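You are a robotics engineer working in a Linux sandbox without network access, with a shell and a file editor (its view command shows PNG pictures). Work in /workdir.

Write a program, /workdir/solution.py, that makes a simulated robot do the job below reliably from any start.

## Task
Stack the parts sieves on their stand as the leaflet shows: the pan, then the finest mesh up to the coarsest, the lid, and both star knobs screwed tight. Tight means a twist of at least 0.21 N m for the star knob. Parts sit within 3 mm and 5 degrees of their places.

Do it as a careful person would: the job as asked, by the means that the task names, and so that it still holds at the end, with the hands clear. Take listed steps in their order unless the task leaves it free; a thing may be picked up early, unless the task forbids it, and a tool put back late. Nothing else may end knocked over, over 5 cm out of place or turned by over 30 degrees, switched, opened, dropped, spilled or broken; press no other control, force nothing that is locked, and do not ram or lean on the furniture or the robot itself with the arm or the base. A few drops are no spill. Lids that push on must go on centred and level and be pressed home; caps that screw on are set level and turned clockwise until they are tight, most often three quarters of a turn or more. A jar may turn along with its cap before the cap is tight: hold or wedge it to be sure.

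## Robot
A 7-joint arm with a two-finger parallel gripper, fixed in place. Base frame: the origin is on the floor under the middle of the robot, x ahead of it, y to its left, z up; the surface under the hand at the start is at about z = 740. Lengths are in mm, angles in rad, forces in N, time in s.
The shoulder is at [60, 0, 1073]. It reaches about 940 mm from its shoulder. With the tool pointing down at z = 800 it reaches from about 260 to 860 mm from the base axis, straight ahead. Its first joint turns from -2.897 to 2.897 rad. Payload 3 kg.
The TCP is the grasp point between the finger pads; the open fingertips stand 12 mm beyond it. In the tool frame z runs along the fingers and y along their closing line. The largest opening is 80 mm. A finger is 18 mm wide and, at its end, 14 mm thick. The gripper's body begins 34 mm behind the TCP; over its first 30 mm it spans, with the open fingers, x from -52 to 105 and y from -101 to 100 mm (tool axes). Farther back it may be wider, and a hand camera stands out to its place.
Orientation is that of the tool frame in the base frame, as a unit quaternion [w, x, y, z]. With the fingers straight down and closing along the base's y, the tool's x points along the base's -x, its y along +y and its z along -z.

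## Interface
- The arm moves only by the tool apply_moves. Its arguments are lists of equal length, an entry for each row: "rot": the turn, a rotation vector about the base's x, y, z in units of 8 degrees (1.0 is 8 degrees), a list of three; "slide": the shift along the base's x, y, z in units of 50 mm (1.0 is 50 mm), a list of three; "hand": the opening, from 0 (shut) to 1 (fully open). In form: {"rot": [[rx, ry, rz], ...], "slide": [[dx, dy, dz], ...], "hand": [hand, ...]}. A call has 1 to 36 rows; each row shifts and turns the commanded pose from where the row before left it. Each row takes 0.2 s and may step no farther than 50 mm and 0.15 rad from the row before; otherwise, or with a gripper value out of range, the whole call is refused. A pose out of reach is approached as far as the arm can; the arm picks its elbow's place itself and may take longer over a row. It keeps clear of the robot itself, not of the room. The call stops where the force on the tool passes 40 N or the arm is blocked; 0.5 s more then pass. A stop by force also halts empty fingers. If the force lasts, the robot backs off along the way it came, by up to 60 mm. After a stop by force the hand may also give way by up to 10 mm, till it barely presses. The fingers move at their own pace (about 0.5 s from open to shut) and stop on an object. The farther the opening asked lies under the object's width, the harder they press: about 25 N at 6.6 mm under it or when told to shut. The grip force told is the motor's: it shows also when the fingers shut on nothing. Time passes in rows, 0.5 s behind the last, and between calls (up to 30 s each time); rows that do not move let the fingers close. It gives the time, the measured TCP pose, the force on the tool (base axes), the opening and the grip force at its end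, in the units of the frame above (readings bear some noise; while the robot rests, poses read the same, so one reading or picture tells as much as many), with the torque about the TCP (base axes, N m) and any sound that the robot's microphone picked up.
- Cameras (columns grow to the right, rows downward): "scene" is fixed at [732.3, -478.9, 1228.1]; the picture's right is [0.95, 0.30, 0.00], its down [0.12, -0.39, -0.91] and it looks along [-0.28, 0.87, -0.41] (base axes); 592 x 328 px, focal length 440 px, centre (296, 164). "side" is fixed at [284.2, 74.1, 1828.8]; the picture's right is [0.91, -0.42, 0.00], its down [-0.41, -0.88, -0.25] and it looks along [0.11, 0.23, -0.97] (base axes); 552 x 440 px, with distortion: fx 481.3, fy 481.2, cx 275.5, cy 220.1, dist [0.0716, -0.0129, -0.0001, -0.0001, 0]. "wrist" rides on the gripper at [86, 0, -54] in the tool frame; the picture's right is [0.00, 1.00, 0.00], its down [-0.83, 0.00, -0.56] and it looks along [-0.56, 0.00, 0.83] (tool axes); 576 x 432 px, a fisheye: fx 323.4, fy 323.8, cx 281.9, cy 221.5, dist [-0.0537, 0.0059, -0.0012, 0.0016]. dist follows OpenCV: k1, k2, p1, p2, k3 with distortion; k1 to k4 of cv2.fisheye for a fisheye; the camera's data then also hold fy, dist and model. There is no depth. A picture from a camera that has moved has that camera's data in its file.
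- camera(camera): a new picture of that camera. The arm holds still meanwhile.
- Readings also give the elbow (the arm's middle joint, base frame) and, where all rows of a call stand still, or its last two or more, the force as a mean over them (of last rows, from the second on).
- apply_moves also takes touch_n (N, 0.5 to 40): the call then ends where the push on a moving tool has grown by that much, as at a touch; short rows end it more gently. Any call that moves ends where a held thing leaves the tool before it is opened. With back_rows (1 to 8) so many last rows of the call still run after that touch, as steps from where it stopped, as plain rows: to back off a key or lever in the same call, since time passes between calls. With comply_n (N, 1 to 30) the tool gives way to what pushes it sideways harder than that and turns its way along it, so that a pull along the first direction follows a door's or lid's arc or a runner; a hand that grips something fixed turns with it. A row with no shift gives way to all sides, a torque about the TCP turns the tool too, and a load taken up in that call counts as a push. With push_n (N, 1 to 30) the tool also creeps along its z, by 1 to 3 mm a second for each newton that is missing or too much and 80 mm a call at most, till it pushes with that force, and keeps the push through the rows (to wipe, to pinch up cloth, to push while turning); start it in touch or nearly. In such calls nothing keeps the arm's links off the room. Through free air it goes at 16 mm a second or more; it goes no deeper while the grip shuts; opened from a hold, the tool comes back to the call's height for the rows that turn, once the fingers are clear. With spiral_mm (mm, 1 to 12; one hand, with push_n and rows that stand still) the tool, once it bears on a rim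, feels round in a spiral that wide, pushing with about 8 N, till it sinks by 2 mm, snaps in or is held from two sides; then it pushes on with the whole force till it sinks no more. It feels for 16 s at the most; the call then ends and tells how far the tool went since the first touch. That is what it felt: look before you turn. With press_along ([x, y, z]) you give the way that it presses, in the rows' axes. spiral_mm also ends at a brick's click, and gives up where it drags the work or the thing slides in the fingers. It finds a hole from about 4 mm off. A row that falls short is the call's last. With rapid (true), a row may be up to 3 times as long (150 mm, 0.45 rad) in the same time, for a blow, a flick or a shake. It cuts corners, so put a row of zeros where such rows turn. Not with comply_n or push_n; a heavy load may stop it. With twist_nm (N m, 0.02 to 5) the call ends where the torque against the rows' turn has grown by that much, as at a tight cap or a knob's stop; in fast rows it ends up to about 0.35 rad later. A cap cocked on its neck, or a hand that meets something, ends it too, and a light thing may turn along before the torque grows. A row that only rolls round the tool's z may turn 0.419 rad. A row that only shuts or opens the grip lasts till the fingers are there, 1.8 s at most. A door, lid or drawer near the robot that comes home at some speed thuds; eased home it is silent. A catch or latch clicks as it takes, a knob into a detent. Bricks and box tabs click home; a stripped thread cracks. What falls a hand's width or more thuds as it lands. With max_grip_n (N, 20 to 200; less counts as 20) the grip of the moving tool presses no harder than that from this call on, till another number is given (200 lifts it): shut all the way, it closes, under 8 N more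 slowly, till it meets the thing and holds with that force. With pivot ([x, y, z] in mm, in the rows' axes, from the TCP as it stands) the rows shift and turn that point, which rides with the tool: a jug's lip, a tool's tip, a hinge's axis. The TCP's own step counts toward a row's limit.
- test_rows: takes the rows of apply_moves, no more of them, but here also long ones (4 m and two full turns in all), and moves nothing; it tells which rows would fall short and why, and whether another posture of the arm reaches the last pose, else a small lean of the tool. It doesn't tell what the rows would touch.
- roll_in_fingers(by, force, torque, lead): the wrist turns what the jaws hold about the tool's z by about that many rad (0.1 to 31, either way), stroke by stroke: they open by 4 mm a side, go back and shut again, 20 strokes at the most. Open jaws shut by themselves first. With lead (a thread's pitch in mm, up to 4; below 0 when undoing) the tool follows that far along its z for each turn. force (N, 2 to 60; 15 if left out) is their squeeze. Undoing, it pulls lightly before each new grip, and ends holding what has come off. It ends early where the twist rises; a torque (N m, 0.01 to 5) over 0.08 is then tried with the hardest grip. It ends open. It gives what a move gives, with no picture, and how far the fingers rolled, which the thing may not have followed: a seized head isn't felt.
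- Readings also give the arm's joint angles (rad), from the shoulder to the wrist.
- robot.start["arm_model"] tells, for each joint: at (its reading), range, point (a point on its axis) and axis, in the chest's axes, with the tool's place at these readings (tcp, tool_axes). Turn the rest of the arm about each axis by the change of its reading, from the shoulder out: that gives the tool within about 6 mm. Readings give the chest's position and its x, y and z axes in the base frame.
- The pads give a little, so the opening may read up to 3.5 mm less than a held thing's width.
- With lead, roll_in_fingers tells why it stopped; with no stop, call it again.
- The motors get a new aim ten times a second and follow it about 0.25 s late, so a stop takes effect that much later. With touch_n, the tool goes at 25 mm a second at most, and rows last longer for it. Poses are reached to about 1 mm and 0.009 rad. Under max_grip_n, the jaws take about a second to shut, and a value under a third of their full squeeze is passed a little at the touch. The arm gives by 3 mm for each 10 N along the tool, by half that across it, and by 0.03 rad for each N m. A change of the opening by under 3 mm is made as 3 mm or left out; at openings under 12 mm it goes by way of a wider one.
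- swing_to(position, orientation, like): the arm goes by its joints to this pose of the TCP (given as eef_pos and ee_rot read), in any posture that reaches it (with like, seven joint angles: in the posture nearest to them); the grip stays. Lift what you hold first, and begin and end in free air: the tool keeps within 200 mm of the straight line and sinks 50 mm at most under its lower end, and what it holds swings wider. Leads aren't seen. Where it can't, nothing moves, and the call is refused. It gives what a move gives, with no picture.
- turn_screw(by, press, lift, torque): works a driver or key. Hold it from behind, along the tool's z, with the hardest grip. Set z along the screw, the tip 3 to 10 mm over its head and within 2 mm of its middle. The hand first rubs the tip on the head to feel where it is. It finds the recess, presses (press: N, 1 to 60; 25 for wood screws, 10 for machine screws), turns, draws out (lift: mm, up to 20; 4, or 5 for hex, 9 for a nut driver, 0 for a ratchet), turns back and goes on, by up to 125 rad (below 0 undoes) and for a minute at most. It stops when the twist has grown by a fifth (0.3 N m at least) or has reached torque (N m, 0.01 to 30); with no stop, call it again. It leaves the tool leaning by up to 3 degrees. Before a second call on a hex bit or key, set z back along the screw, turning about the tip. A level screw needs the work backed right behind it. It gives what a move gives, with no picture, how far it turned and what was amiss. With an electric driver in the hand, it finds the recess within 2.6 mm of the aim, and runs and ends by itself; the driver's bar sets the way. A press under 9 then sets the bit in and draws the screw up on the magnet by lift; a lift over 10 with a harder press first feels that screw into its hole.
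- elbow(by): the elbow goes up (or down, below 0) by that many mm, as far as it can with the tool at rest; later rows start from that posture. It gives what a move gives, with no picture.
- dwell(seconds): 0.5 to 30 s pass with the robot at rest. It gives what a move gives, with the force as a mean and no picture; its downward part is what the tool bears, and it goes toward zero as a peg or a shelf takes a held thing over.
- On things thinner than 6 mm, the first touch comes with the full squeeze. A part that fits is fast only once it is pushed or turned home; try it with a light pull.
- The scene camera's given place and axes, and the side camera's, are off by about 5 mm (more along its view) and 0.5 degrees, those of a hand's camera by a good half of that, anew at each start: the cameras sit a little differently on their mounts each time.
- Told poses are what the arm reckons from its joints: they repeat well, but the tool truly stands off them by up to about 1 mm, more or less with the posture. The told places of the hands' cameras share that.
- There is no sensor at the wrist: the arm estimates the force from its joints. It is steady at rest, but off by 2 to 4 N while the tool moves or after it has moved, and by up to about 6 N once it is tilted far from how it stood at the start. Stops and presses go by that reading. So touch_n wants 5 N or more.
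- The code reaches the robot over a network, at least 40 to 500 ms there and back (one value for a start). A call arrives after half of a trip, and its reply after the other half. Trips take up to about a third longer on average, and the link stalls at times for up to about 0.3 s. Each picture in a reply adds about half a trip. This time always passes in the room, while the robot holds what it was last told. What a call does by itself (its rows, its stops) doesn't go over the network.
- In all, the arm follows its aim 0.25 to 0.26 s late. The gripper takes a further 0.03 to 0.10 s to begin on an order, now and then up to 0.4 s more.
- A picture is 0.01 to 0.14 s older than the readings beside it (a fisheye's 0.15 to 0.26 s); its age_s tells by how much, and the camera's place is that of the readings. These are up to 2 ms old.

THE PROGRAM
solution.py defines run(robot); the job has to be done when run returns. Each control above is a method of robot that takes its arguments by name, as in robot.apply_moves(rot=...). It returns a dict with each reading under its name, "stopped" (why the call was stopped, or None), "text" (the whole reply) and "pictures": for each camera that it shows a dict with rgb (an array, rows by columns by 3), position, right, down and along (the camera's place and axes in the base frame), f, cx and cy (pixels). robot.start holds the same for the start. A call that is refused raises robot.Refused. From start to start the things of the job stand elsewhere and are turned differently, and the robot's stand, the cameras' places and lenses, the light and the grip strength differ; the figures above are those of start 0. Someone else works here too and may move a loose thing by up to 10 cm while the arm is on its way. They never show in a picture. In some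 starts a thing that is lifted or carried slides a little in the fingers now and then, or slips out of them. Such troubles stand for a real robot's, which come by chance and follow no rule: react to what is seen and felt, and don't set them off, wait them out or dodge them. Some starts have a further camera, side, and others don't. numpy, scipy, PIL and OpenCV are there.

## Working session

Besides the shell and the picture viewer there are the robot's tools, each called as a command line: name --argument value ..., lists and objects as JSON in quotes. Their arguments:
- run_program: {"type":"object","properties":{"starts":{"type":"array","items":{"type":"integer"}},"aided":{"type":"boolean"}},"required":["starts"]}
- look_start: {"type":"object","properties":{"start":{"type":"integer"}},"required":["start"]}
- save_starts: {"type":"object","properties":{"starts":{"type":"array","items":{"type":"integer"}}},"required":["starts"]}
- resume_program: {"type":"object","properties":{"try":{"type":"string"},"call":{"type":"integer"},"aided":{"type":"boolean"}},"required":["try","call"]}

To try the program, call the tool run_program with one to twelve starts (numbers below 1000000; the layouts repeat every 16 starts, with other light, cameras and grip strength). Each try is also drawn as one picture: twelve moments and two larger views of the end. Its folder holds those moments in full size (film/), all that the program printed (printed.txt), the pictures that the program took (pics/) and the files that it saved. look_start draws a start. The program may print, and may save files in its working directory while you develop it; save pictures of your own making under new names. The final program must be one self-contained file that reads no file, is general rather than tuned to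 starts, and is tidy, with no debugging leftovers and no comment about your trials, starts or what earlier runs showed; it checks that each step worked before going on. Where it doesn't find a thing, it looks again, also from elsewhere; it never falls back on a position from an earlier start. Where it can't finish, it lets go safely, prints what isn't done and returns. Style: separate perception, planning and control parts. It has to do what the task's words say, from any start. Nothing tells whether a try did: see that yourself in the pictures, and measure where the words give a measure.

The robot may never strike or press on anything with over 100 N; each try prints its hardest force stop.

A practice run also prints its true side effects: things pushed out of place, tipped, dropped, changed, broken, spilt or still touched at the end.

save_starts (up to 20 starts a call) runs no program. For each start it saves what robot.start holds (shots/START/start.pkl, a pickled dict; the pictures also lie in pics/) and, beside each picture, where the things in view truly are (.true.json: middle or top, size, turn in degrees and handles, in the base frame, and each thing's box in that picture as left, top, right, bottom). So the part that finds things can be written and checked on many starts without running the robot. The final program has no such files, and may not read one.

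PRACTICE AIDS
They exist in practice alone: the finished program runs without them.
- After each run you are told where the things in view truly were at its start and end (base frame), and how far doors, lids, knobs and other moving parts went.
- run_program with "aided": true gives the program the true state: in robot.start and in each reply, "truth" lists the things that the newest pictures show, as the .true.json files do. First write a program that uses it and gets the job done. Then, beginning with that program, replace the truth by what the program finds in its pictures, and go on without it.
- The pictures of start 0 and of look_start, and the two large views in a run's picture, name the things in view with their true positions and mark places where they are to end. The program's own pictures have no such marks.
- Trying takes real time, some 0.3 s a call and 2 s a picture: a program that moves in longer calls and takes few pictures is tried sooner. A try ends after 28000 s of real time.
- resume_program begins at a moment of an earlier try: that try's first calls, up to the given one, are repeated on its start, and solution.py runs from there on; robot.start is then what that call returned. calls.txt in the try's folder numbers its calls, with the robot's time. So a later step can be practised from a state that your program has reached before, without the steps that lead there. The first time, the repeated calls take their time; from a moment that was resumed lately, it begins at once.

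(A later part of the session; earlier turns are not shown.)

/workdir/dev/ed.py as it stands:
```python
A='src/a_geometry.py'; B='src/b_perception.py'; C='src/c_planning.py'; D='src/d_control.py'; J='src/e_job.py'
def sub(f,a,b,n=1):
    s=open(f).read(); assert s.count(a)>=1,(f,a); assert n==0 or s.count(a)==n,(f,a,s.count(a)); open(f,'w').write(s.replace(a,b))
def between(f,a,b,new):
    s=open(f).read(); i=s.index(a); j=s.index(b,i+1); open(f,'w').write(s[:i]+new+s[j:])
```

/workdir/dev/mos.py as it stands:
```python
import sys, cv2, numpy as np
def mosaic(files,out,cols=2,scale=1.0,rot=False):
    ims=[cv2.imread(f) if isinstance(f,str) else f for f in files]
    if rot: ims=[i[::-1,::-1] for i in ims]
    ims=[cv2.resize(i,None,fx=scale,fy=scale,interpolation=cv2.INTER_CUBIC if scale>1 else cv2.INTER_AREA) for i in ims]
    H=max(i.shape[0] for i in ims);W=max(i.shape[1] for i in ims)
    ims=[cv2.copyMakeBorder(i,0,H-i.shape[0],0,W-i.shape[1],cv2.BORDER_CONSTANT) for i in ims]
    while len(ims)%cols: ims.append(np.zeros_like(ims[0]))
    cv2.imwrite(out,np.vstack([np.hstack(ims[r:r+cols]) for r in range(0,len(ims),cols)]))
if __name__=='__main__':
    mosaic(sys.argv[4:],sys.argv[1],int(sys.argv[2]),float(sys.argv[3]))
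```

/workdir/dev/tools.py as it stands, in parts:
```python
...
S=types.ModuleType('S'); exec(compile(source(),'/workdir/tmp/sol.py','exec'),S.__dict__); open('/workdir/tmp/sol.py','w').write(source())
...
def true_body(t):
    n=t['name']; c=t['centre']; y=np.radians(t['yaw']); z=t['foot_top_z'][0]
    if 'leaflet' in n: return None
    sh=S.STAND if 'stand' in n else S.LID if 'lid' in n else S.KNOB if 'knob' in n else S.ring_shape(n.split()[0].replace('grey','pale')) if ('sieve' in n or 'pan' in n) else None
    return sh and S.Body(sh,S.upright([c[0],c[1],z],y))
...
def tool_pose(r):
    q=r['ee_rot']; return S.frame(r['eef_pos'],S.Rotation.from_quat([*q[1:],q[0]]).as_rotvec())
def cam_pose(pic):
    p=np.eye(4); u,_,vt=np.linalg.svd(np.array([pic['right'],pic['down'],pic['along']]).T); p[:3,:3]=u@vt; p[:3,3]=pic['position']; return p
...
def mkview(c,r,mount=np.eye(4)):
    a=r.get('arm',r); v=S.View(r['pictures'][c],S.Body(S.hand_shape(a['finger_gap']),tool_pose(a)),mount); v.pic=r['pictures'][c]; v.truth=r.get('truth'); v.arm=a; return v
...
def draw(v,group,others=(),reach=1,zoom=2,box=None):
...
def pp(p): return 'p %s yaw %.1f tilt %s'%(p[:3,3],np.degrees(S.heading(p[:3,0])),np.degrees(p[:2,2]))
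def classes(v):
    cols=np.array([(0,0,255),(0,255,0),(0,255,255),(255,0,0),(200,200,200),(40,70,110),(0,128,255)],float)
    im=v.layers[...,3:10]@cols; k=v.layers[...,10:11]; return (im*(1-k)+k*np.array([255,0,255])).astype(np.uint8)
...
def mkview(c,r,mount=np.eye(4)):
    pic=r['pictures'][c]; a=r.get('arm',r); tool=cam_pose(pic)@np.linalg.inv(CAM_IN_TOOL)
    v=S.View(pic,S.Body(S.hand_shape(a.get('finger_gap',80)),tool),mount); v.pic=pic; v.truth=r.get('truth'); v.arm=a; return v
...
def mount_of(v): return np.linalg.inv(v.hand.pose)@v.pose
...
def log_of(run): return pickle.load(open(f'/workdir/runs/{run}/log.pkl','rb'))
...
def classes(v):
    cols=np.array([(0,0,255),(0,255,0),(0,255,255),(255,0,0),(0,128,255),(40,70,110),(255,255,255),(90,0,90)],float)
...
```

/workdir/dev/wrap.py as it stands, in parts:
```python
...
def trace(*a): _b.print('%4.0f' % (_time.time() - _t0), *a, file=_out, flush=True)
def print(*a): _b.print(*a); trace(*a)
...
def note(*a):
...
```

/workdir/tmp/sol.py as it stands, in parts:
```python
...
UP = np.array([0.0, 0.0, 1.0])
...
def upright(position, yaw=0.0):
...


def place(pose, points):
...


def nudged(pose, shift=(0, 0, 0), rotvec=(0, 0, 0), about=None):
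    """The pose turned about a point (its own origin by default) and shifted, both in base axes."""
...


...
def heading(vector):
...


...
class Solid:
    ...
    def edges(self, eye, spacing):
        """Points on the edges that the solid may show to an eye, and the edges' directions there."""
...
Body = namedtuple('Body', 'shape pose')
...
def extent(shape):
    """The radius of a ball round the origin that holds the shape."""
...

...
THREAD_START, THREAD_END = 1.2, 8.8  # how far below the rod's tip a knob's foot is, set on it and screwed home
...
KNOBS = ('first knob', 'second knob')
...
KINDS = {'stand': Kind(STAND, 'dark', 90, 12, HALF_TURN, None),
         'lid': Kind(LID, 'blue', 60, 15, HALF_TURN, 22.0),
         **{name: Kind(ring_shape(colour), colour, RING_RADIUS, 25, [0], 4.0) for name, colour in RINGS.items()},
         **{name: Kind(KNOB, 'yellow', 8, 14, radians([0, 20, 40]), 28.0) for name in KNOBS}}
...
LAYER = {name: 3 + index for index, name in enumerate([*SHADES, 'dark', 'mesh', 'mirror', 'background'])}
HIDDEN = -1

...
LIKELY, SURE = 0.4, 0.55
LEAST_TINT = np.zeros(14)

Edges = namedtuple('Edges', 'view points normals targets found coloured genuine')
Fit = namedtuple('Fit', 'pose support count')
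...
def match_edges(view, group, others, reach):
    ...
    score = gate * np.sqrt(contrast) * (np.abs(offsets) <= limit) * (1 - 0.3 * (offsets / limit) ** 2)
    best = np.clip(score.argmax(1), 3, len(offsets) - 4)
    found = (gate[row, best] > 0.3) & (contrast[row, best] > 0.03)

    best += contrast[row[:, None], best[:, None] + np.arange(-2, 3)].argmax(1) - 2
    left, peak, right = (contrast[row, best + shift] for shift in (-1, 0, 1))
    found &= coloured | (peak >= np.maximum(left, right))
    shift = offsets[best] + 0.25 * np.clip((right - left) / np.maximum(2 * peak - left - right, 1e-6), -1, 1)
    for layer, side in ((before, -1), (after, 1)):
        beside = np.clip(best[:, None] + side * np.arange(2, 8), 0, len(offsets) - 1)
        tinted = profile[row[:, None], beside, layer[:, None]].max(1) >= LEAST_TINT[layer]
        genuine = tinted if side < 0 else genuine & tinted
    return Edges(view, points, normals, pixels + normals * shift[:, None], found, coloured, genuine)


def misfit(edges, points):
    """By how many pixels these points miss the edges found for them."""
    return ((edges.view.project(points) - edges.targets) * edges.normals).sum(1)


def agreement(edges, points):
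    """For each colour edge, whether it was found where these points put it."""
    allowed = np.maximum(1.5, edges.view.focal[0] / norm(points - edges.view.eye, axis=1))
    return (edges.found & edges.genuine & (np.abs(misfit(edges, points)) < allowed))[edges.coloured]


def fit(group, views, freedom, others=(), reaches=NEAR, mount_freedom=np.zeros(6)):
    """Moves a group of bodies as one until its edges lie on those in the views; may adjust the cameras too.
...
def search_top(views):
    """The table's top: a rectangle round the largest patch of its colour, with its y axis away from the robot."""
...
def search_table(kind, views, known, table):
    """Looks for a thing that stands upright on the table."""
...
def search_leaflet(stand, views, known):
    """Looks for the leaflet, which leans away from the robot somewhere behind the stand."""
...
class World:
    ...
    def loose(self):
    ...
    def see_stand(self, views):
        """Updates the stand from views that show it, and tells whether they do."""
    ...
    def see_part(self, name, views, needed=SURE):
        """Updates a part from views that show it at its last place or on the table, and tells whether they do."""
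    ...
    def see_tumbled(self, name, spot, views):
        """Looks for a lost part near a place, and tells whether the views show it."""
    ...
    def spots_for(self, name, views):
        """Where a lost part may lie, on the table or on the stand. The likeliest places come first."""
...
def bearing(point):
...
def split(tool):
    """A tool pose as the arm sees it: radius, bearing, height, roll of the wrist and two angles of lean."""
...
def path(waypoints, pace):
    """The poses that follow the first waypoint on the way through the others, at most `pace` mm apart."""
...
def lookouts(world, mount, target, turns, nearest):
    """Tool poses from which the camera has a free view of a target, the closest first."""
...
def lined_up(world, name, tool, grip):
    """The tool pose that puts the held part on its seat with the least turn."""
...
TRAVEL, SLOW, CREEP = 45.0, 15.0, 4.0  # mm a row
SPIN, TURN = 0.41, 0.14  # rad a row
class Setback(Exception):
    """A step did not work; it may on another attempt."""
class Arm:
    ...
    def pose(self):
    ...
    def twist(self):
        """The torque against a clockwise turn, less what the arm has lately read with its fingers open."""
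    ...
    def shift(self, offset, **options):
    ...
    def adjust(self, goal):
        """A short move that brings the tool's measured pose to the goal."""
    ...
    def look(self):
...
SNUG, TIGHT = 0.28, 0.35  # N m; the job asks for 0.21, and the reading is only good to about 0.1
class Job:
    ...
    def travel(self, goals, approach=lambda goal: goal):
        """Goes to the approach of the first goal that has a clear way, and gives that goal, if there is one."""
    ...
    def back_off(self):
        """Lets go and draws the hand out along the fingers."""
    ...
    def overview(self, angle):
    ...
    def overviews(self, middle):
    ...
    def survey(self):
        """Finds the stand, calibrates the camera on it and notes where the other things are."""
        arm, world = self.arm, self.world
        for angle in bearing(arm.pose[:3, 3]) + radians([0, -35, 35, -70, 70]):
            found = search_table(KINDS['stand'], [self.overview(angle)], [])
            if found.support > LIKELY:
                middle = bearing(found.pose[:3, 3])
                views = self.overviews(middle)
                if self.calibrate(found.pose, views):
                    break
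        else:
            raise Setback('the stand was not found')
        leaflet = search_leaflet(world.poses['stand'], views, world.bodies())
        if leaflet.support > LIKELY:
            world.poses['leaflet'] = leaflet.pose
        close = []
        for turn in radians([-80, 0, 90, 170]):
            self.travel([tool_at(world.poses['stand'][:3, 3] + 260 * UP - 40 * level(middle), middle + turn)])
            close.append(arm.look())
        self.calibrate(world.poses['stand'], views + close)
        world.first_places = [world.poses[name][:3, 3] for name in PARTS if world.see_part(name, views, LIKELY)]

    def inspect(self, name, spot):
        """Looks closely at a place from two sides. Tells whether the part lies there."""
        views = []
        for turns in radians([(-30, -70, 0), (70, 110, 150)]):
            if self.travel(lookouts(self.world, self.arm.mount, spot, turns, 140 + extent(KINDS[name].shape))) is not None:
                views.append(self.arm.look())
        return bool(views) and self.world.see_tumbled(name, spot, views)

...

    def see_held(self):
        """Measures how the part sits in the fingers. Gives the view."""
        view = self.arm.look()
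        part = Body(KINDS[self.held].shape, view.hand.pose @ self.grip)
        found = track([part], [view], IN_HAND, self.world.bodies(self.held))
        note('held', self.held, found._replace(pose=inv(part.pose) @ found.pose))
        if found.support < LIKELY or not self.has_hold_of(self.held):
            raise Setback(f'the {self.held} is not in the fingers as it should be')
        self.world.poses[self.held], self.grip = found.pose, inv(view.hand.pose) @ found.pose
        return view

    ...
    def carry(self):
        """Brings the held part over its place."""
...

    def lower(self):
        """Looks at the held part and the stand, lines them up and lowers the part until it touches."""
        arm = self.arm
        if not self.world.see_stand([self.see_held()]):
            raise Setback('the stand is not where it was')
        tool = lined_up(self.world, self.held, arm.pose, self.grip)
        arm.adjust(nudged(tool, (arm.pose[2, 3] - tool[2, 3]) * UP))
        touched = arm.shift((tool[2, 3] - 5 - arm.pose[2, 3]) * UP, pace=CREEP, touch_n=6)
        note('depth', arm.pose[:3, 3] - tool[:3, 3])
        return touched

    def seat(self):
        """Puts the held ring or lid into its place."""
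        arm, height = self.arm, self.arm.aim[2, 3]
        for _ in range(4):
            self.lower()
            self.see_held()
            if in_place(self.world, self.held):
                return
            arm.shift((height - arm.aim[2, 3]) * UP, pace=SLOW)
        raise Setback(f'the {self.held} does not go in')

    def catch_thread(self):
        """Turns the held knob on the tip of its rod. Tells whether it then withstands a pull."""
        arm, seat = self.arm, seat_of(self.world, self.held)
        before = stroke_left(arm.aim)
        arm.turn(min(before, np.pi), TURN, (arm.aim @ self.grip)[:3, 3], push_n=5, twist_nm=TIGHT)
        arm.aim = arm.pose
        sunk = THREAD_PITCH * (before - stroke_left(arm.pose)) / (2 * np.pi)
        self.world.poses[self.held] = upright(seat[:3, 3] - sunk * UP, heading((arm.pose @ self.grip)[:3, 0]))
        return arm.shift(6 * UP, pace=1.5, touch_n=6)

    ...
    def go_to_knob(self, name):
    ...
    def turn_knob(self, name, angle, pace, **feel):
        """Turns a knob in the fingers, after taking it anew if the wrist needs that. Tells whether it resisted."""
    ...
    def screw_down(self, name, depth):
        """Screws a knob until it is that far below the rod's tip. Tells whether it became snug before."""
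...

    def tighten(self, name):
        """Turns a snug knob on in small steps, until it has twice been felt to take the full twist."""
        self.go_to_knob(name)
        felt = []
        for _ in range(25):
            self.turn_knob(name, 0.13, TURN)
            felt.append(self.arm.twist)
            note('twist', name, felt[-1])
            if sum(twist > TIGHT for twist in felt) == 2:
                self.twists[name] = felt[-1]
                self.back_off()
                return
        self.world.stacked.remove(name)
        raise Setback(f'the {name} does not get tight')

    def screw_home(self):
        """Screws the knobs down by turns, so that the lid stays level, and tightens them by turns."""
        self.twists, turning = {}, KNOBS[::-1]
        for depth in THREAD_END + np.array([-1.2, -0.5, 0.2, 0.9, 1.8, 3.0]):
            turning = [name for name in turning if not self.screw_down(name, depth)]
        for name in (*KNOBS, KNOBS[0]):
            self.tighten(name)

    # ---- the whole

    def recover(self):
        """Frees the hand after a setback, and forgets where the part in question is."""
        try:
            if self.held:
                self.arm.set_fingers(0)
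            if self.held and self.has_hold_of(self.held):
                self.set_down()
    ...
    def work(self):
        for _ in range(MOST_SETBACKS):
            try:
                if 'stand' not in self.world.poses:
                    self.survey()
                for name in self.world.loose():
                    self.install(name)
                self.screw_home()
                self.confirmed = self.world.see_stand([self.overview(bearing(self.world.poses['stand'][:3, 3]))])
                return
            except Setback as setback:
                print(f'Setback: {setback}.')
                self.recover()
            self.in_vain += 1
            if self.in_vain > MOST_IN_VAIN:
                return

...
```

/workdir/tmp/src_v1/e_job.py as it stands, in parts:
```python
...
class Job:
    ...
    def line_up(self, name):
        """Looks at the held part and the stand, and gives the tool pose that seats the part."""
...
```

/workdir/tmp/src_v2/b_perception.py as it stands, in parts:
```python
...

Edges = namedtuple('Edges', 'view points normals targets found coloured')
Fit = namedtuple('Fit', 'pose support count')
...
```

```bash
cd /workdir; python3 - <<'E'
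import sys; sys.path.insert(0,'dev')
from ed import *
between(B,"    for layer, side in ((before, -1), (after, 1)):","def misfit",'''    for layer, side in ((before, -1), (after, 1)):
        beside = np.clip(best[:, None] + side * np.arange(2, 8), 0, len(offsets) - 1)
        found &= ~np.isin(layer, VIVID) | (profile[row[:, None], beside, layer[:, None]].max(1) > 0.3)
    return Edges(view, points, normals, pixels + normals * shift[:, None], found, coloured)


''')
sub(B,"found coloured genuine'","found coloured'"); sub(B," & edges.genuine","")
sub(B,"\nLEAST_TINT = np.zeros(14)","")
sub(B,"HIDDEN = -1","VIVID = [LAYER[colour] for colour in ('red', 'green', 'yellow', 'blue')]\nHIDDEN = -1")
between(J,"        for angle in bearing(arm.pose[:3, 3]) + radians([0, -35","            if found.support > LIKELY:","""        for angle in bearing(arm.pose[:3, 3]) + radians([0, -25, 25, -50, 50]):
            views = [self.overview(angle)]
            found = search_table(KINDS['stand'], views, [], search_top(views))
""")
sub(J,"        leaflet = search_leaflet(","        world.table = search_top(views)\n        leaflet = search_leaflet(")
between(J,"    def inspect(","    def see_held",'''    def close_views(self, spot, distance):
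        """Looks at a place from two sides, as far as the hand can get there."""
        return [self.arm.look() for turns in radians([(-30, -70, 0), (70, 110, 150)])
                if self.travel(lookouts(self.world, self.arm.mount, spot, turns, distance)) is not None]

    def search(self, name):
        """Looks for a lost part all over the table, and checks on the other things meanwhile."""
        world, tried = self.world, []
        middle = bearing(world.poses['stand'][:3, 3])
        views = self.overviews(middle)
        world.see_stand(views)
        for other in world.loose():
            if other != name:
                world.see_part(other, views, LIKELY)
        for places in ([], [(0, 110, 0), (-150, 110, 0), (150, 110, 0)], [(-450, 0, 0), (450, 0, 0), (0, -130, 0)]):
            for spot in places:
                views += self.close_views(place(world.poses['stand'], spot), 330)
            spots = world.spots_for(name, views)
            note('spots', [('%.2f' % spot.score, spot.place.round()) for spot in spots[:6]])
            fresh = (spot.place for spot in spots if all(norm(spot.place - old) > 40 for old in tried))
            for spot in itertools.islice(fresh, 3):
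                tried.append(spot)
                if world.see_tumbled(name, spot, self.close_views(spot, 140 + extent(KINDS[name].shape)) or views):
                    return
        raise Setback(f'the {name} was not found')

''')
between(J,"    def lower(self):","    def seat(self):",'''    def line_up(self):
        """Looks at the held part and the stand, and brings the part right over its place. Gives the pose that seats it."""
        arm = self.arm
        for _ in range(3):
            if not self.world.see_stand([self.see_held()]):
                break
            tool = lined_up(self.world, self.held, arm.pose, self.grip)
            if norm((tool - arm.pose)[:2, 3]) < 12:
                arm.adjust(nudged(tool, (arm.pose[2, 3] - tool[2, 3]) * UP))
                return tool
            self.carry()
        raise Setback('the stand is not where it was')

    def lower(self):
        """Lowers the held part on to its place. Tells whether it touched."""
        tool = self.line_up()
        touched = self.arm.shift((tool[2, 3] - 5 - self.arm.pose[2, 3]) * UP, pace=CREEP, touch_n=6)
        note('depth', self.arm.pose[:3, 3] - tool[:3, 3])
        return touched

''')
sub(J,"""        self.world.poses[self.held] = upright(seat[:3, 3] - sunk * UP, heading((arm.pose @ self.grip)[:3, 0]))
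""","""        height = min(seat[2, 3], self.world.poses[self.held][2, 3]) - sunk
        self.world.poses[self.held] = upright((*seat[:2, 3], height), heading((arm.pose @ self.grip)[:3, 0]))
""")
between(J,"    def tighten(","    # ---- the whole",'''    def tighten(self, name):
        """Turns a snug knob on in small steps, until it has twice been felt to take the twist.

        The fingers slide over a tight knob's lobes, so after a quarter turn a snug twist is all that is asked.
        """
        self.go_to_knob(name)
        felt = []
        for needed in [TIGHT] * 12 + [SNUG] * 24:
            self.turn_knob(name, 0.13, TURN)
            felt.append(self.arm.twist)
            note('twist', name, felt[-1])
            if felt[-1] > needed and sum(twist > needed for twist in felt) > 1:
                self.twists[name] = max(felt)
                self.back_off()
                return
        self.world.stacked.remove(name)
        raise Setback(f'the {name} does not get tight')

    def screw_home(self):
        """Screws the knobs down by turns, so that the lid stays level, and tightens them by turns."""
        self.twists, turning = {}, KNOBS[::-1]
        for depth in THREAD_END + np.array([-1.0, -0.3, 0.4, 1.1, 2.0, 3.5]):
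            turning = [name for name in turning if not self.screw_down(name, depth)]
        for name in (*KNOBS, KNOBS[0]):
            self.tighten(name)

''')
sub(J,"if 'stand' not in self.world.poses:\n                    self.survey()","if not self.world.first_places:\n                    self.survey()")
E
(python3 tmp/t2.py 0 > tmp/o0 2>&1 & python3 tmp/t2.py 1 > tmp/o1 2>&1; wait); cat tmp/o0 tmp/o1 | sed 's/| spots[^|]*//' | cut -c1-210
```

```text
017_start0 first 0.82/99 d1 | pan 0.79/158 1.3 | fine 0.90/158 0.4 | medi 0.82/154 1.4 | coar 0.87/181 0.2 | lid 0.79/199 0.2 y-1 | knob 0.76/188 0.9 y-1 | knob 0.64/153 0.7 y-4 | none 0.25/151 7s
017_start4 first 0.85/96 d0 | pan 0.75/179 1.6 | fine 0.86/143 1.8 | medi 0.79/120 2.6 | coar 0.89/168 1.6 | lid 0.76/165 2.6 y0 | knob 0.78/179 1.9 y-6 | knob 0.72/188 2.9 y0 | none 0.00/0 6s
017_start6 first 0.78/101 d1 | pan 0.71/184 1.2 | fine 0.85/139 0.3 | medi 0.77/113 0.5 | coar 0.89/155 1.1 | lid 0.73/199 0.9 y0 | knob 0.66/201 1.0 y5 | knob 0.60/192 1.0 y-3 | none 0.00/0 6s
018_start1 first 0.84/101 d0 | pan 0.75/152 0.6 | fine 0.85/137 0.3 | medi 0.81/185 0.5 | coar 0.90/181 1.0 | lid 0.75/195 0.5 y-0 | knob 0.74/185 0.2 y-1 | knob 0.66/183 0.9 y-10 | none 0.20/79 8s
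018_start9 first 0.79/92 d0 | pan 0.75/186 0.3 | fine 0.87/156 0.9 | medi 0.78/117 0.1 | coar 0.85/190 0.4 | lid 0.73/110 1.5 y0 | knob 0.80/192 0.4 y3 | knob 0.54/135 0.8 y2 | none 0.15/116 6s
018_start11 first 0.62/72 d1 | pan 0.79/174 0.5 | fine 0.83/150 0.6 | medi 0.76/144 0.2 | coar 0.90/190 0.7 | lid 0.80/210 1.1 y-0 | knob 0.64/189 0.8 y2 | knob 0.63/158 0.3 y3 | none 0.00/0 6s
018_start13 first 0.82/99 d1 | pan 0.75/187 1.5 | fine 0.78/179 0.8 | medi 0.72/117 2.4 | coar 0.79/177 0.7 | lid 0.71/173 0.8 y-1 | knob 0.68/184 1.0 y2 | knob 0.56/191 1.7 y5 | none 0.00/136 7s
018_start15 first 0.76/48 d1 | pan 0.79/182 0.6 | fine 0.86/110 0.7 | medi 0.78/144 1.0 | coar 0.89/183 0.6 | lid 0.76/214 0.5 y-1 | knob 0.69/131 0.5 y2 | knob 0.60/129 0.5 y-1 | none 0.00/0 6s
022_start9 first 0.83/92 d1 | pan 0.80/183 0.1 | fine 0.89/155 0.8 | medi 0.77/117 0.7 | coar 0.86/189 0.4 | lid 0.78/112 1.8 y0 | knob 0.82/191 0.5 y0 | knob 0.54/131 0.5 y1 | none 0.00/0 6s
022_start13 first 0.84/99 d1 | pan 0.78/188 1.1 | fine 0.84/175 0.3 | medi 0.73/117 1.3 | coar 0.90/180 0.8 | lid 0.72/173 0.5 y-1 | knob 0.68/192 0.4 y-4 | knob 0.59/189 0.9 y-8 | none 0.22/115 6s
017_start2 first 0.83/72 d1 | pan 0.72/174 0.5 | fine 0.82/148 1.4 | medi 0.80/131 0.6 | coar 0.82/163 0.2 | lid 0.70/183 0.8 y-0 | knob 0.72/191 0.6 y1 | knob 0.71/193 0.5 y-0 | none 0.00/0 6s
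017_start5 first 0.68/61 d1 | pan 0.76/115 3.0 | fine 0.86/151 2.1 | medi 0.76/137 2.4 | coar 0.87/193 1.7 | lid 0.70/205 1.8 y-0 | knob 0.75/188 2.3 y2 | knob 0.73/200 1.2 y2 | none 0.15/106 6s
017_start7 first 0.85/139 d1 | pan 0.80/181 1.0 | fine 0.88/148 0.6 | medi 0.77/118 2.1 | coar 0.90/186 1.4 | lid 0.76/188 0.7 y-1 | knob 0.72/195 1.4 y7 | knob 0.69/132 1.9 y-2 | none 0.00/0 6s
018_start8 first 0.80/114 d0 | pan 0.72/144 0.7 | fine 0.87/134 0.5 | medi 0.70/118 1.3 | coar 0.90/186 0.8 | lid 0.75/153 1.0 y0 | knob 0.77/192 1.2 y-2 | knob 0.65/200 1.4 y2 | none 0.14/131 8s
018_start10 first 0.86/118 d0 | pan 0.78/177 0.4 | fine 0.88/119 0.7 | medi 0.77/142 0.1 | coar 0.86/152 0.8 | lid 0.76/178 0.7 y0 | knob 0.78/193 0.3 y-2 | knob 0.60/194 0.8 y0 | none 0.00/66 8s
018_start12 first 0.84/113 d1 | pan 0.78/182 0.8 | fine 0.87/145 1.4 | medi 0.84/133 1.4 | coar 0.89/197 0.3 | lid 0.74/185 0.6 y1 | knob 0.75/144 1.8 y1 | knob 0.65/190 1.0 y-1 | none 0.00/0 6s
018_start14 first 0.67/71 d2 | pan 0.81/182 0.1 | fine 0.82/111 1.8 | medi 0.73/128 1.0 | coar 0.86/169 0.1 | lid 0.73/166 1.1 y0 | knob 0.59/187 0.1 y-3 | knob 0.58/162 0.1 y-1 | none 0.00/0 5s
022_start3 first 0.67/72 d1 | pan 0.83/194 0.9 | fine 0.86/128 2.0 | medi 0.77/145 1.2 | coar 0.88/186 1.1 | lid 0.78/202 2.1 y-1 | knob 0.72/186 1.7 y2 | knob 0.56/179 1.4 y1 | none 0.00/135 6s
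022_start0 first 0.82/99 d0 | pan 0.76/161 0.6 | fine 0.87/159 0.6 | medi 0.83/157 0.6 | coar 0.89/179 0.4 | lid 0.78/195 0.6 y-0 | knob 0.74/185 0.6 y2 | knob 0.63/156 0.7 y-1 | none 0.16/131 8s
```

```bash
cd /workdir; sh dev/mk; python3 -c "import ast;ast.parse(open('solution.py').read())"
```

```text
(no output)
```

run_program --starts '[3,9,13,14,5,8,10,12]' --aided true

```text
start 3: the program ran to its end; ended at 760 s after 416 calls; force stops 0; side effects: none; picture: runs/023_start3/film.png
truly, at the start (base frame, mm): grey catch pan middle [557.0, -117.0, 759.0], turned -97.0 degrees; yellow fine sieve middle [553.0, 517.0, 759.0], turned 10.0 degrees; green medium sieve middle [576.0, -346.0, 759.0], turned -126.0 degrees; red coarse sieve middle [560.0, 304.0, 759.0], turned 4.0 degrees; blue sieve lid middle [709.0, 294.0, 761.0], turned -88.0 degrees; star knob middle [756.0, -143.0, 749.0], turned -73.0 degrees; star knob middle [793.0, 104.0, 749.0], turned -61.0 degrees; sieve stand middle [645.0, 80.0, 825.0], turned -90.0 degrees
truly, at the end (base frame, mm): grey catch pan middle [645.0, 79.0, 773.0], turned -48.0 degrees; yellow fine sieve middle [645.0, 80.0, 805.0], turned 0.0 degrees; green medium sieve middle [645.0, 80.0, 837.0], turned -66.0 degrees; red coarse sieve middle [645.0, 80.0, 869.0], turned 4.0 degrees; blue sieve lid middle [646.0, 81.0, 903.0], turned -90.0 degrees; star knob middle [756.0, -143.0, 749.0], turned -73.0 degrees; star knob middle [793.0, 104.0, 749.0], turned -61.0 degrees; sieve stand middle [645.0, 80.0, 825.0], turned -90.0 degrees; leaflet middle [945.0, 43.0, 873.0], turned -94.0 degrees
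Setback: there is no room to take the first knob.
Setback: there is no room to take the first knob.
Setback: the first knob was not found.
Setback: the first knob was not found.
Setback: the first knob was not found.
Not done: the first knob is not in its place; the second knob is not in its place.

start 9: the program ran to its end; ended at 695 s after 456 calls; force stops 0; side effects: none; picture: runs/023_start9/film.png
truly, at the start (base frame, mm): grey catch pan middle [625.0, 210.0, 759.0], turned -52.0 degrees; yellow fine sieve middle [201.0, 660.0, 759.0], turned 156.0 degrees; green medium sieve middle [779.0, 128.0, 759.0], turned -65.0 degrees; red coarse sieve middle [347.0, 510.0, 759.0], turned 40.0 degrees; blue sieve lid middle [396.0, 816.0, 761.0], turned 148.0 degrees; star knob middle [741.0, 407.0, 749.0], turned 155.0 degrees; star knob middle [494.0, 276.0, 749.0], turned 145.0 degrees; sieve stand middle [541.0, 442.0, 825.0], turned -45.0 degrees
truly, at the end (base frame, mm): grey catch pan middle [539.0, 448.0, 773.0], turned 12.0 degrees; yellow fine sieve middle [539.0, 448.0, 805.0], turned 160.0 degrees; green medium sieve middle [539.0, 447.0, 837.0], turned -2.0 degrees; red coarse sieve middle [538.0, 447.0, 869.0], turned 53.0 degrees; blue sieve lid middle [538.0, 447.0, 903.0], turned -47.0 degrees; star knob middle [486.0, 503.0, 910.0], turned 164.0 degrees; star knob middle [592.0, 391.0, 910.0], turned 165.0 degrees; sieve stand middle [539.0, 447.0, 825.0], turned -46.0 degrees
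Setback: the fingers missed the pan.
Setback: the stand is not where it was.
Setback: the first knob does not get tight.
Done. The knobs took 0.47 and 0.53 N m.

start 13: the program ran to its end; ended at 628 s after 345 calls; force stops 0; side effects: none; picture: runs/023_start13/film.png
truly, at the start (base frame, mm): grey catch pan middle [597.0, 191.0, 759.0], turned -92.0 degrees; yellow fine sieve middle [124.0, 589.0, 759.0], turned -12.0 degrees; green medium sieve middle [769.0, 111.0, 759.0], turned -165.0 degrees; red coarse sieve middle [241.0, 494.0, 759.0], turned 43.0 degrees; blue sieve lid middle [355.0, 703.0, 761.0], turned -35.0 degrees; star knob middle [321.0, 298.0, 749.0], turned -10.0 degrees; star knob middle [670.0, 307.0, 749.0], turned 106.0 degrees; sieve stand middle [435.0, 407.0, 825.0], turned -45.0 degrees; leaflet middle [715.0, 552.0, 873.0], turned -41.0 degrees
truly, at the end (base frame, mm): grey catch pan middle [434.0, 406.0, 773.0], turned -47.0 degrees; yellow fine sieve middle [435.0, 406.0, 805.0], turned -27.0 degrees; green medium sieve middle [435.0, 406.0, 837.0], turned -100.0 degrees; red coarse sieve middle [435.0, 407.0, 869.0], turned 49.0 degrees; blue sieve lid middle [435.0, 407.0, 903.0], turned -46.0 degrees; star knob middle [381.0, 461.0, 910.0], turned 38.0 degrees; star knob middle [489.0, 352.0, 910.0], turned 148.0 degrees; sieve stand middle [435.0, 407.0, 825.0], turned -45.0 degrees; leaflet middle [715.0, 552.0, 873.0], turned -41.0 degrees
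Setback: stopped in row 5: the held thing left the tool; the commanded pose is now the measured one.
Done. The knobs took 0.60 and 0.57 N m.

start 14: the program ran to its end; ended at 542 s after 325 calls; force stops 0; side effects: none; picture: runs/023_start14/film.png
truly, at the start (base frame, mm): grey catch pan middle [485.0, 238.0, 759.0], turned 27.0 degrees; yellow fine sieve middle [53.0, 791.0, 759.0], turned -11.0 degrees; green medium sieve middle [723.0, 195.0, 759.0], turned 51.0 degrees; red coarse sieve middle [143.0, 633.0, 759.0], turned -87.0 degrees; blue sieve lid middle [297.0, 731.0, 761.0], turned -32.0 degrees; star knob middle [667.0, 458.0, 749.0], turned 41.0 degrees; star knob middle [572.0, 398.0, 749.0], turned -12.0 degrees
truly, at the end (base frame, mm): grey catch pan middle [434.0, 478.0, 773.0], turned 72.0 degrees; yellow fine sieve middle [435.0, 477.0, 805.0], turned -36.0 degrees; green medium sieve middle [435.0, 477.0, 837.0], turned 117.0 degrees; red coarse sieve middle [435.0, 477.0, 869.0], turned -102.0 degrees; blue sieve lid middle [435.0, 477.0, 903.0], turned -45.0 degrees; star knob middle [380.0, 532.0, 910.0], turned -34.0 degrees; star knob middle [489.0, 423.0, 910.0], turned -87.0 degrees; sieve stand middle [434.0, 478.0, 825.0], turned -45.0 degrees
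Done. The knobs took 0.33 and 0.40 N m.

start 5: the program ran to its end; ended at 438 s after 247 calls; force stops 0; side effects: none; picture: runs/023_start5/film.png
truly, at the start (base frame, mm): grey catch pan middle [866.0, 70.0, 759.0], turned 79.0 degrees; yellow fine sieve middle [163.0, 545.0, 759.0], turned -53.0 degrees; green medium sieve middle [705.0, -40.0, 759.0], turned 106.0 degrees; red coarse sieve middle [366.0, 262.0, 759.0], turned -50.0 degrees; blue sieve lid middle [411.0, 583.0, 761.0], turned -45.0 degrees; star knob middle [679.0, 178.0, 749.0], turned 8.0 degrees; star knob middle [532.0, 124.0, 749.0], turned 169.0 degrees
truly, at the end (base frame, mm): grey catch pan middle [506.0, 335.0, 773.0], turned 124.0 degrees; yellow fine sieve middle [505.0, 335.0, 805.0], turned -68.0 degrees; green medium sieve middle [505.0, 336.0, 837.0], turned -179.0 degrees; red coarse sieve middle [505.0, 336.0, 869.0], turned 24.0 degrees; blue sieve lid middle [506.0, 336.0, 903.0], turned -45.0 degrees; star knob middle [452.0, 389.0, 911.0], turned 1.0 degrees; star knob middle [561.0, 280.0, 911.0], turned 125.0 degrees; sieve stand middle [506.0, 335.0, 825.0], turned -45.0 degrees; leaflet middle [769.0, 424.0, 873.0], turned -44.0 degrees
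Setback: the stand is not where it was.
Setback: the stand is not where it was.
Setback: the stand is not where it was.
Setback: the stand is not where it was.
Setback: the stand is not where it was.
Not done: the first knob is not tight; the second knob is not tight.

start 8: the program ran to its end; ended at 654 s after 412 calls; force stops 1, the hardest at 40 N; side effects: none; picture: runs/023_start8/film.png
truly, at the start (base frame, mm): grey catch pan middle [359.0, 232.0, 759.0], turned 15.0 degrees; yellow fine sieve middle [-106.0, 692.0, 759.0], turned 178.0 degrees; green medium sieve middle [577.0, 85.0, 759.0], turned 106.0 degrees; red coarse sieve middle [31.0, 569.0, 759.0], turned -57.0 degrees; blue sieve lid middle [130.0, 794.0, 761.0], turned 70.0 degrees; star knob middle [413.0, 441.0, 749.0], turned -147.0 degrees; star knob middle [491.0, 370.0, 749.0], turned 77.0 degrees; sieve stand middle [258.0, 442.0, 825.0], turned -45.0 degrees
truly, at the end (base frame, mm): grey catch pan middle [256.0, 444.0, 773.0], turned 142.0 degrees; yellow fine sieve middle [257.0, 444.0, 805.0], turned 152.0 degrees; green medium sieve middle [258.0, 443.0, 837.0], turned 170.0 degrees; red coarse sieve middle [257.0, 443.0, 869.0], turned -72.0 degrees; blue sieve lid middle [257.0, 444.0, 903.0], turned 134.0 degrees; star knob middle [309.0, 389.0, 910.0], turned -158.0 degrees; star knob middle [201.0, 499.0, 910.0], turned 66.0 degrees; leaflet middle [486.0, 614.0, 873.0], turned -49.0 degrees; sieve stand middle [255.0, 444.0, 825.0], turned -46.0 degrees
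Setback: there is no room to take the first knob.
Setback: there is no room to take the first knob.
Setback: stopped in row 7: the force on the tool passed its limit at 40 N (the readings are from after the stop); the commanded pose is now the measured one.
Done. The knobs took 0.51 and 0.39 N m.

start 10: the program ran to its end; ended at 287 s after 170 calls; force stops 0; side effects: none; picture: runs/023_start10/film.png
truly, at the start (base frame, mm): grey catch pan middle [551.0, 40.0, 759.0], turned 36.0 degrees; yellow fine sieve middle [119.0, 506.0, 759.0], turned 11.0 degrees; green medium sieve middle [775.0, 47.0, 759.0], turned -49.0 degrees; red coarse sieve middle [268.0, 340.0, 759.0], turned 27.0 degrees; blue sieve lid middle [424.0, 610.0, 761.0], turned -165.0 degrees; star knob middle [556.0, 304.0, 749.0], turned -39.0 degrees; star knob middle [642.0, -51.0, 749.0], turned 179.0 degrees; sieve stand middle [470.0, 230.0, 825.0], turned -45.0 degrees
truly, at the end (base frame, mm): grey catch pan middle [470.0, 230.0, 773.0], turned 99.0 degrees; yellow fine sieve middle [470.0, 230.0, 805.0], turned -4.0 degrees; green medium sieve middle [470.0, 231.0, 837.0], turned 26.0 degrees; red coarse sieve middle [470.0, 231.0, 869.0], turned 93.0 degrees; blue sieve lid middle [470.0, 231.0, 903.0], turned 135.0 degrees; star knob middle [525.0, 175.0, 917.0], turned 34.0 degrees; star knob middle [416.0, 284.0, 917.0], turned 66.0 degrees; sieve stand middle [470.0, 230.0, 825.0], turned -45.0 degrees; leaflet middle [731.0, 419.0, 873.0], turned -35.0 degrees
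Setback: the stand is not where it was.
Setback: the stand is not where it was.
Setback: the stand is not where it was.
Setback: the stand is not where it was.
Setback: the stand is not where it was.
Not done: the first knob is not tight; the second knob is not tight.

start 12: the program ran to its end; ended at 619 s after 344 calls; force stops 0; side effects: none; picture: runs/023_start12/film.png
truly, at the start (base frame, mm): grey catch pan middle [653.0, -256.0, 759.0], turned 0.0 degrees; yellow fine sieve middle [600.0, 375.0, 759.0], turned 19.0 degrees; green medium sieve middle [549.0, -461.0, 759.0], turned -164.0 degrees; red coarse sieve middle [543.0, 105.0, 759.0], turned -176.0 degrees; blue sieve lid middle [743.0, 215.0, 761.0], turned -90.0 degrees; star knob middle [768.0, -246.0, 749.0], turned 127.0 degrees; star knob middle [657.0, -346.0, 749.0], turned 171.0 degrees; sieve stand middle [645.0, -70.0, 825.0], turned -90.0 degrees
truly, at the end (base frame, mm): grey catch pan middle [645.0, -69.0, 774.0], turned 30.0 degrees; yellow fine sieve middle [645.0, -68.0, 806.0], turned 9.0 degrees; green medium sieve middle [645.0, -68.0, 838.0], turned -84.0 degrees; red coarse sieve middle [646.0, -69.0, 871.0], turned -157.0 degrees; blue sieve lid middle [646.0, -71.0, 905.0], turned -90.0 degrees; star knob middle [645.0, 7.0, 915.0], turned -90.0 degrees; star knob middle [645.0, -147.0, 909.0], turned -161.0 degrees; sieve stand middle [645.0, -70.0, 825.0], turned -90.0 degrees; leaflet middle [941.0, -172.0, 873.0], turned -90.0 degrees
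Setback: the second knob does not get tight.
Setback: the stand is not where it was.
Setback: the stand is not where it was.
Setback: the stand is not where it was.
Setback: the stand is not where it was.
Not done: the first knob is not tight; the second knob is not tight.
```

```bash
cd /workdir; for r in 10 5 12 9; do echo == $r; grep -n -B1 " stand 0\.[0-6]" runs/023_start$r/trace.txt | grep -v "^--" | cut -c1-130 | sed 's/\[(.*//' | paste - - | head -12; done
```

```text
== 10
152- 231 #109 pic 32 ('blue siev', [470.0, 231.0], 882.0, 135.0, 0)	153: 233     stand 0.67/305 p [469.68 229.36 740.  ] yaw -44.9 tilt [0. 0.]
202- 354 #145 pic 40 ('star knob', [416.0, 284.0], 908.0, 66.0, 0)	203: 355     stand 0.66/465 p [470.05 230.25 740.  ] yaw -44.9 tilt [0. 0.]
207- 362 #148 pic 41 ('blue siev', [470.0, 231.0], 882.0, 135.0, 0) ('star knob', [525.0, 175.0], 908.0, 34.0, 0) ('star knob', [4	208: 369     stand 0.55/550 p [469.85 229.63 740.  ] yaw -45.3 tilt [0. 0.]
213- 378 #153 pic 42 ('blue siev', [470.0, 231.0], 882.0, 135.0, 0) ('star knob', [525.0, 175.0], 908.0, 34.0, 0) ('star knob', [4	214: 385     stand 0.53/547 p [470.03 229.57 740.  ] yaw -45.3 tilt [0. 0.]
219- 393 #158 pic 43 ('red coars', [470.0, 231.0], 850.0, 93.0, 0) ('blue siev', [470.0, 231.0], 882.0, 135.0, 0) ('star knob', [5	220: 399     stand 0.52/523 p [469.97 229.65 740.  ] yaw -45.3 tilt [0. 0.]
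225- 407 #163 pic 44 ('blue siev', [470.0, 231.0], 882.0, 135.0, 0) ('star knob', [525.0, 175.0], 908.0, 34.0, 0) ('star knob', [4	226: 413     stand 0.53/530 p [470.14 229.97 740.  ] yaw -45.3 tilt [0. 0.]
231- 420 #168 pic 45 ('blue siev', [470.0, 231.0], 882.0, 135.0, 0) ('star knob', [525.0, 175.0], 908.0, 34.0, 0) ('star knob', [4	232: 428     stand 0.52/527 p [470.32 229.85 740.  ] yaw -45.3 tilt [0. 0.]
== 5
202- 340 #145 pic 40 ('star knob', [451.0, 390.0], 908.0, -108.0, 0)	203: 341     stand 0.68/449 p [503.8  333.71 740.  ] yaw -45.8 tilt [0. 0.]
207- 349 #148 pic 41 ('blue siev', [505.0, 335.0], 882.0, -45.0, 0) ('star knob', [451.0, 390.0], 908.0, -108.0, 0) ('star knob', 	208: 349     stand 0.65/585 p [503.76 333.9  740.  ] yaw -46.0 tilt [0. 0.]
286- 642 #225 pic 43 ('red coars', [505.0, 336.0], 850.0, 24.0, 0) ('blue siev', [506.0, 336.0], 882.0, -45.0, 0) ('star knob', [4	287: 650     stand 0.51/434 p [505.17 334.25 740.  ] yaw -45.6 tilt [0. 0.]
292- 656 #230 pic 44 ('red coars', [505.0, 336.0], 850.0, 24.0, 0) ('blue siev', [506.0, 336.0], 882.0, -45.0, 0) ('star knob', [4	293: 663     stand 0.51/438 p [504.95 333.89 740.  ] yaw -45.7 tilt [0. 0.]
298- 668 #235 pic 45 ('red coars', [505.0, 336.0], 850.0, 24.0, 0) ('blue siev', [506.0, 336.0], 882.0, -45.0, 0) ('star knob', [4	299: 675     stand 0.50/444 p [505.11 333.81 740.  ] yaw -45.7 tilt [0. 0.]
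304- 680 #240 pic 46 ('red coars', [505.0, 336.0], 850.0, 24.0, 0) ('blue siev', [506.0, 336.0], 882.0, -45.0, 0) ('star knob', [4	305: 688     stand 0.49/444 p [505.05 334.02 740.  ] yaw -45.7 tilt [0. 0.]
310- 692 #245 pic 47 ('red coars', [505.0, 336.0], 850.0, 24.0, 0) ('blue siev', [506.0, 336.0], 882.0, -45.0, 0) ('star knob', [4	311: 699     stand 0.51/443 p [505.03 334.   740.  ] yaw -45.7 tilt [0. 0.]
== 12
429- 759 #316 pic 53 ('blue siev', [646.0, -71.0], 879.0, -90.0, 3) ('star knob', [645.0, 7.0], 907.0, 90.0, 0)	430: 760     stand 0.56/492 p [644.5  -70.64 740.  ] yaw -89.3 tilt [0. 0.]
438- 803 #324 pic 54 ('star knob', [645.0, 7.0], 906.0, -90.0, 0)	439: 804     stand 0.61/518 p [646.42 -70.92 740.  ] yaw -90.2 tilt [0. 0.]
443- 810 #327 pic 55 ('blue siev', [646.0, -71.0], 880.0, -90.0, 2) ('star knob', [645.0, 7.0], 906.0, -90.0, 0)	444: 818     stand 0.51/591 p [645.95 -70.42 740.  ] yaw -91.4 tilt [0. 0.]
449- 827 #332 pic 56 ('blue siev', [646.0, -71.0], 880.0, -90.0, 2) ('star knob', [645.0, 7.0], 906.0, -90.0, 0)	450: 835     stand 0.50/592 p [645.66 -70.23 740.  ] yaw -91.5 tilt [0. 0.]
455- 846 #337 pic 57 ('blue siev', [646.0, -71.0], 880.0, -90.0, 2) ('star knob', [645.0, 7.0], 906.0, -90.0, 0)	456: 854     stand 0.53/593 p [644.48 -70.35 740.  ] yaw -89.4 tilt [0. 0.]
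461- 862 #342 pic 58 ('blue siev', [646.0, -71.0], 880.0, -90.0, 2) ('star knob', [645.0, 7.0], 906.0, -90.0, 0)	462: 870     stand 0.48/593 p [645.67 -70.34 740.  ] yaw -91.4 tilt [0. 0.]
== 9
172- 237     held lid 0.86/174 p [0.01 0.32 0.24] yaw -0.0 tilt [ 0.   -0.03]	173: 240     stand 0.38/9 p [540.23 428.65 740.  ] yaw -36.9 tilt [0. 0.]
273- 454 #203 pic 55 ('blue siev', [541.0, 442.0], 882.0, -45.0, 0) ('star knob', [487.0, 496.0], 908.0, 35.0, 0)	274: 455     stand 0.69/652 p [541.3  442.47 740.  ] yaw -45.0 tilt [0. 0.]
409- 666 #301 pic 65 ('blue siev', [542.0, 442.0], 882.0, -45.0, 0) ('star knob', [595.0, 387.0], 905.0, -9.0, 0)	410: 667     stand 0.69/493 p [541.23 442.31 740.  ] yaw -44.7 tilt [0. 0.]
423- 686 #312 pic 67 ('blue siev', [542.0, 442.0], 882.0, -45.0, 0) ('star knob', [486.0, 496.0], 907.0, -94.0, 0) ('star knob', [	424: 688     stand 0.64/614 p [541.53 441.61 740.  ] yaw -45.1 tilt [0. 0.]
460- 765 #348 pic 68 ('blue siev', [538.0, 448.0], 882.0, -46.0, 0) ('star knob', [592.0, 392.0], 905.0, 169.0, 0)	461: 765     stand 0.69/584 p [539.27 446.79 740.  ] yaw -46.7 tilt [0. 0.]
482- 859 #369 pic 69 ('blue siev', [538.0, 447.0], 882.0, -47.0, 0) ('star knob', [486.0, 503.0], 902.0, 94.0, 0)	483: 860     stand 0.63/609 p [538.74 447.17 740.  ] yaw -46.9 tilt [0. 0.]
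506- 918 #391 pic 71 ('blue siev', [538.0, 447.0], 882.0, -47.0, 0) ('star knob', [486.0, 503.0], 901.0, -109.0, 0)	507: 919     stand 0.63/659 p [539.05 447.06 740.  ] yaw -47.0 tilt [0. 0.]
554- 964 #425 pic 73 ('red coars', [538.0, 447.0], 850.0, 53.0, 0) ('blue siev', [538.0, 447.0], 882.0, -47.0, 0) ('star knob', [4	555: 965     stand 0.63/618 p [538.62 447.23 740.  ] yaw -46.8 tilt [0. 0.]
```

```bash
cd /workdir; cat >> dev/tools.py <<'E'
def some_views(run,calls):
    """Calibrated views at given calls, without holding all pictures."""
    L=log_of(run); pic=L[0][2]['pictures']['wrist']; m0=np.linalg.inv(tool_pose(L[0][2]))@cam_pose(pic); cams=[]
    for i,(n,kw,r) in enumerate(L):
        if 'eef_pos' in r: arm=r
        if n=='camera': r['arm']=arm; cams.append((i,r))
    def mk(i,r,m): v=mkview('wrist',r,m); v.call=i; return v
    k=[j for j,(i,r) in enumerate(cams) if abs(r['arm']['eef_pos'][2]-1000)<3][3]
    vs=[mk(i,r,m0) for i,r in cams[k-6:k+1]]
    st=S.search_table(S.KINDS['stand'],vs[:3],[],S.search_top(vs[:3])).pose
    f=S.fit([S.Body(S.STAND,st)],vs,S.RESTING,(),S.WIDE+S.FINE,S.MOUNT); m=mount_of(vs[-1])
    return vs,[mk(i,r,m) for i,r in cams if i in calls],f.pose
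def truth_bodies(v): return [(t['name'],true_body(t)) for t in v.truth if true_body(t)]
E
cat > tmp/t6.py <<'E'
import sys,time; sys.path.insert(0,'/workdir/dev')
from tools import *
ims=[]
for run,c in (('023_start10',148),('023_start5',225),('023_start9',None),):
    if c is None:
        import re; c=int(re.search(r'#(\d+) pic',open(f'runs/{run}/trace.txt').read().split('\n')[170])[1])
    _,(v,),st=some_views(run,[c]); B=truth_bodies(v)
    g=[b for n,b in B if 'stand' in n] or [S.Body(S.STAND,st)]; g+=[b for n,b in B if 'stand' not in n and np.linalg.norm((b.pose-st)[:2,3])<100 and b.pose[2,3]<915]
    print(run,[n for n,b in B])
    f=S.fit(g,[v],S.RESTING); print(f[1:],pp(f.pose)); g=[S.Body(s,f.pose@np.linalg.inv(g[0].pose)@p) for s,p in g]
    ims+=[draw(v,g,zoom=1.6),cv2.resize(classes(v),None,fx=1.6,fy=1.6)]
mosaic(ims,'tmp/a.png',2,1)
E
python3 tmp/t6.py
```

```text
023_start10 ['grey catch pan', 'yellow fine sieve', 'green medium sieve', 'red coarse sieve', 'blue sieve lid', 'star knob', 'star knob', 'sieve stand']
(np.float64(0.6848591549295775), 553) p [469.89 229.66 740.  ] yaw -45.1 tilt [0. 0.]
023_start5 ['grey catch pan', 'yellow fine sieve', 'green medium sieve', 'red coarse sieve', 'blue sieve lid', 'star knob', 'star knob', 'sieve stand']
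(np.float64(0.7293233082706767), 384) p [505.23 334.26 740.  ] yaw -45.2 tilt [0. 0.]
023_start9 ['grey catch pan', 'yellow fine sieve', 'green medium sieve', 'red coarse sieve', 'blue sieve lid', 'star knob', 'star knob', 'sieve stand']
(np.float64(0.06486486486486487), 170) p [541.86 442.43 740.  ] yaw -44.3 tilt [0. 0.]
```

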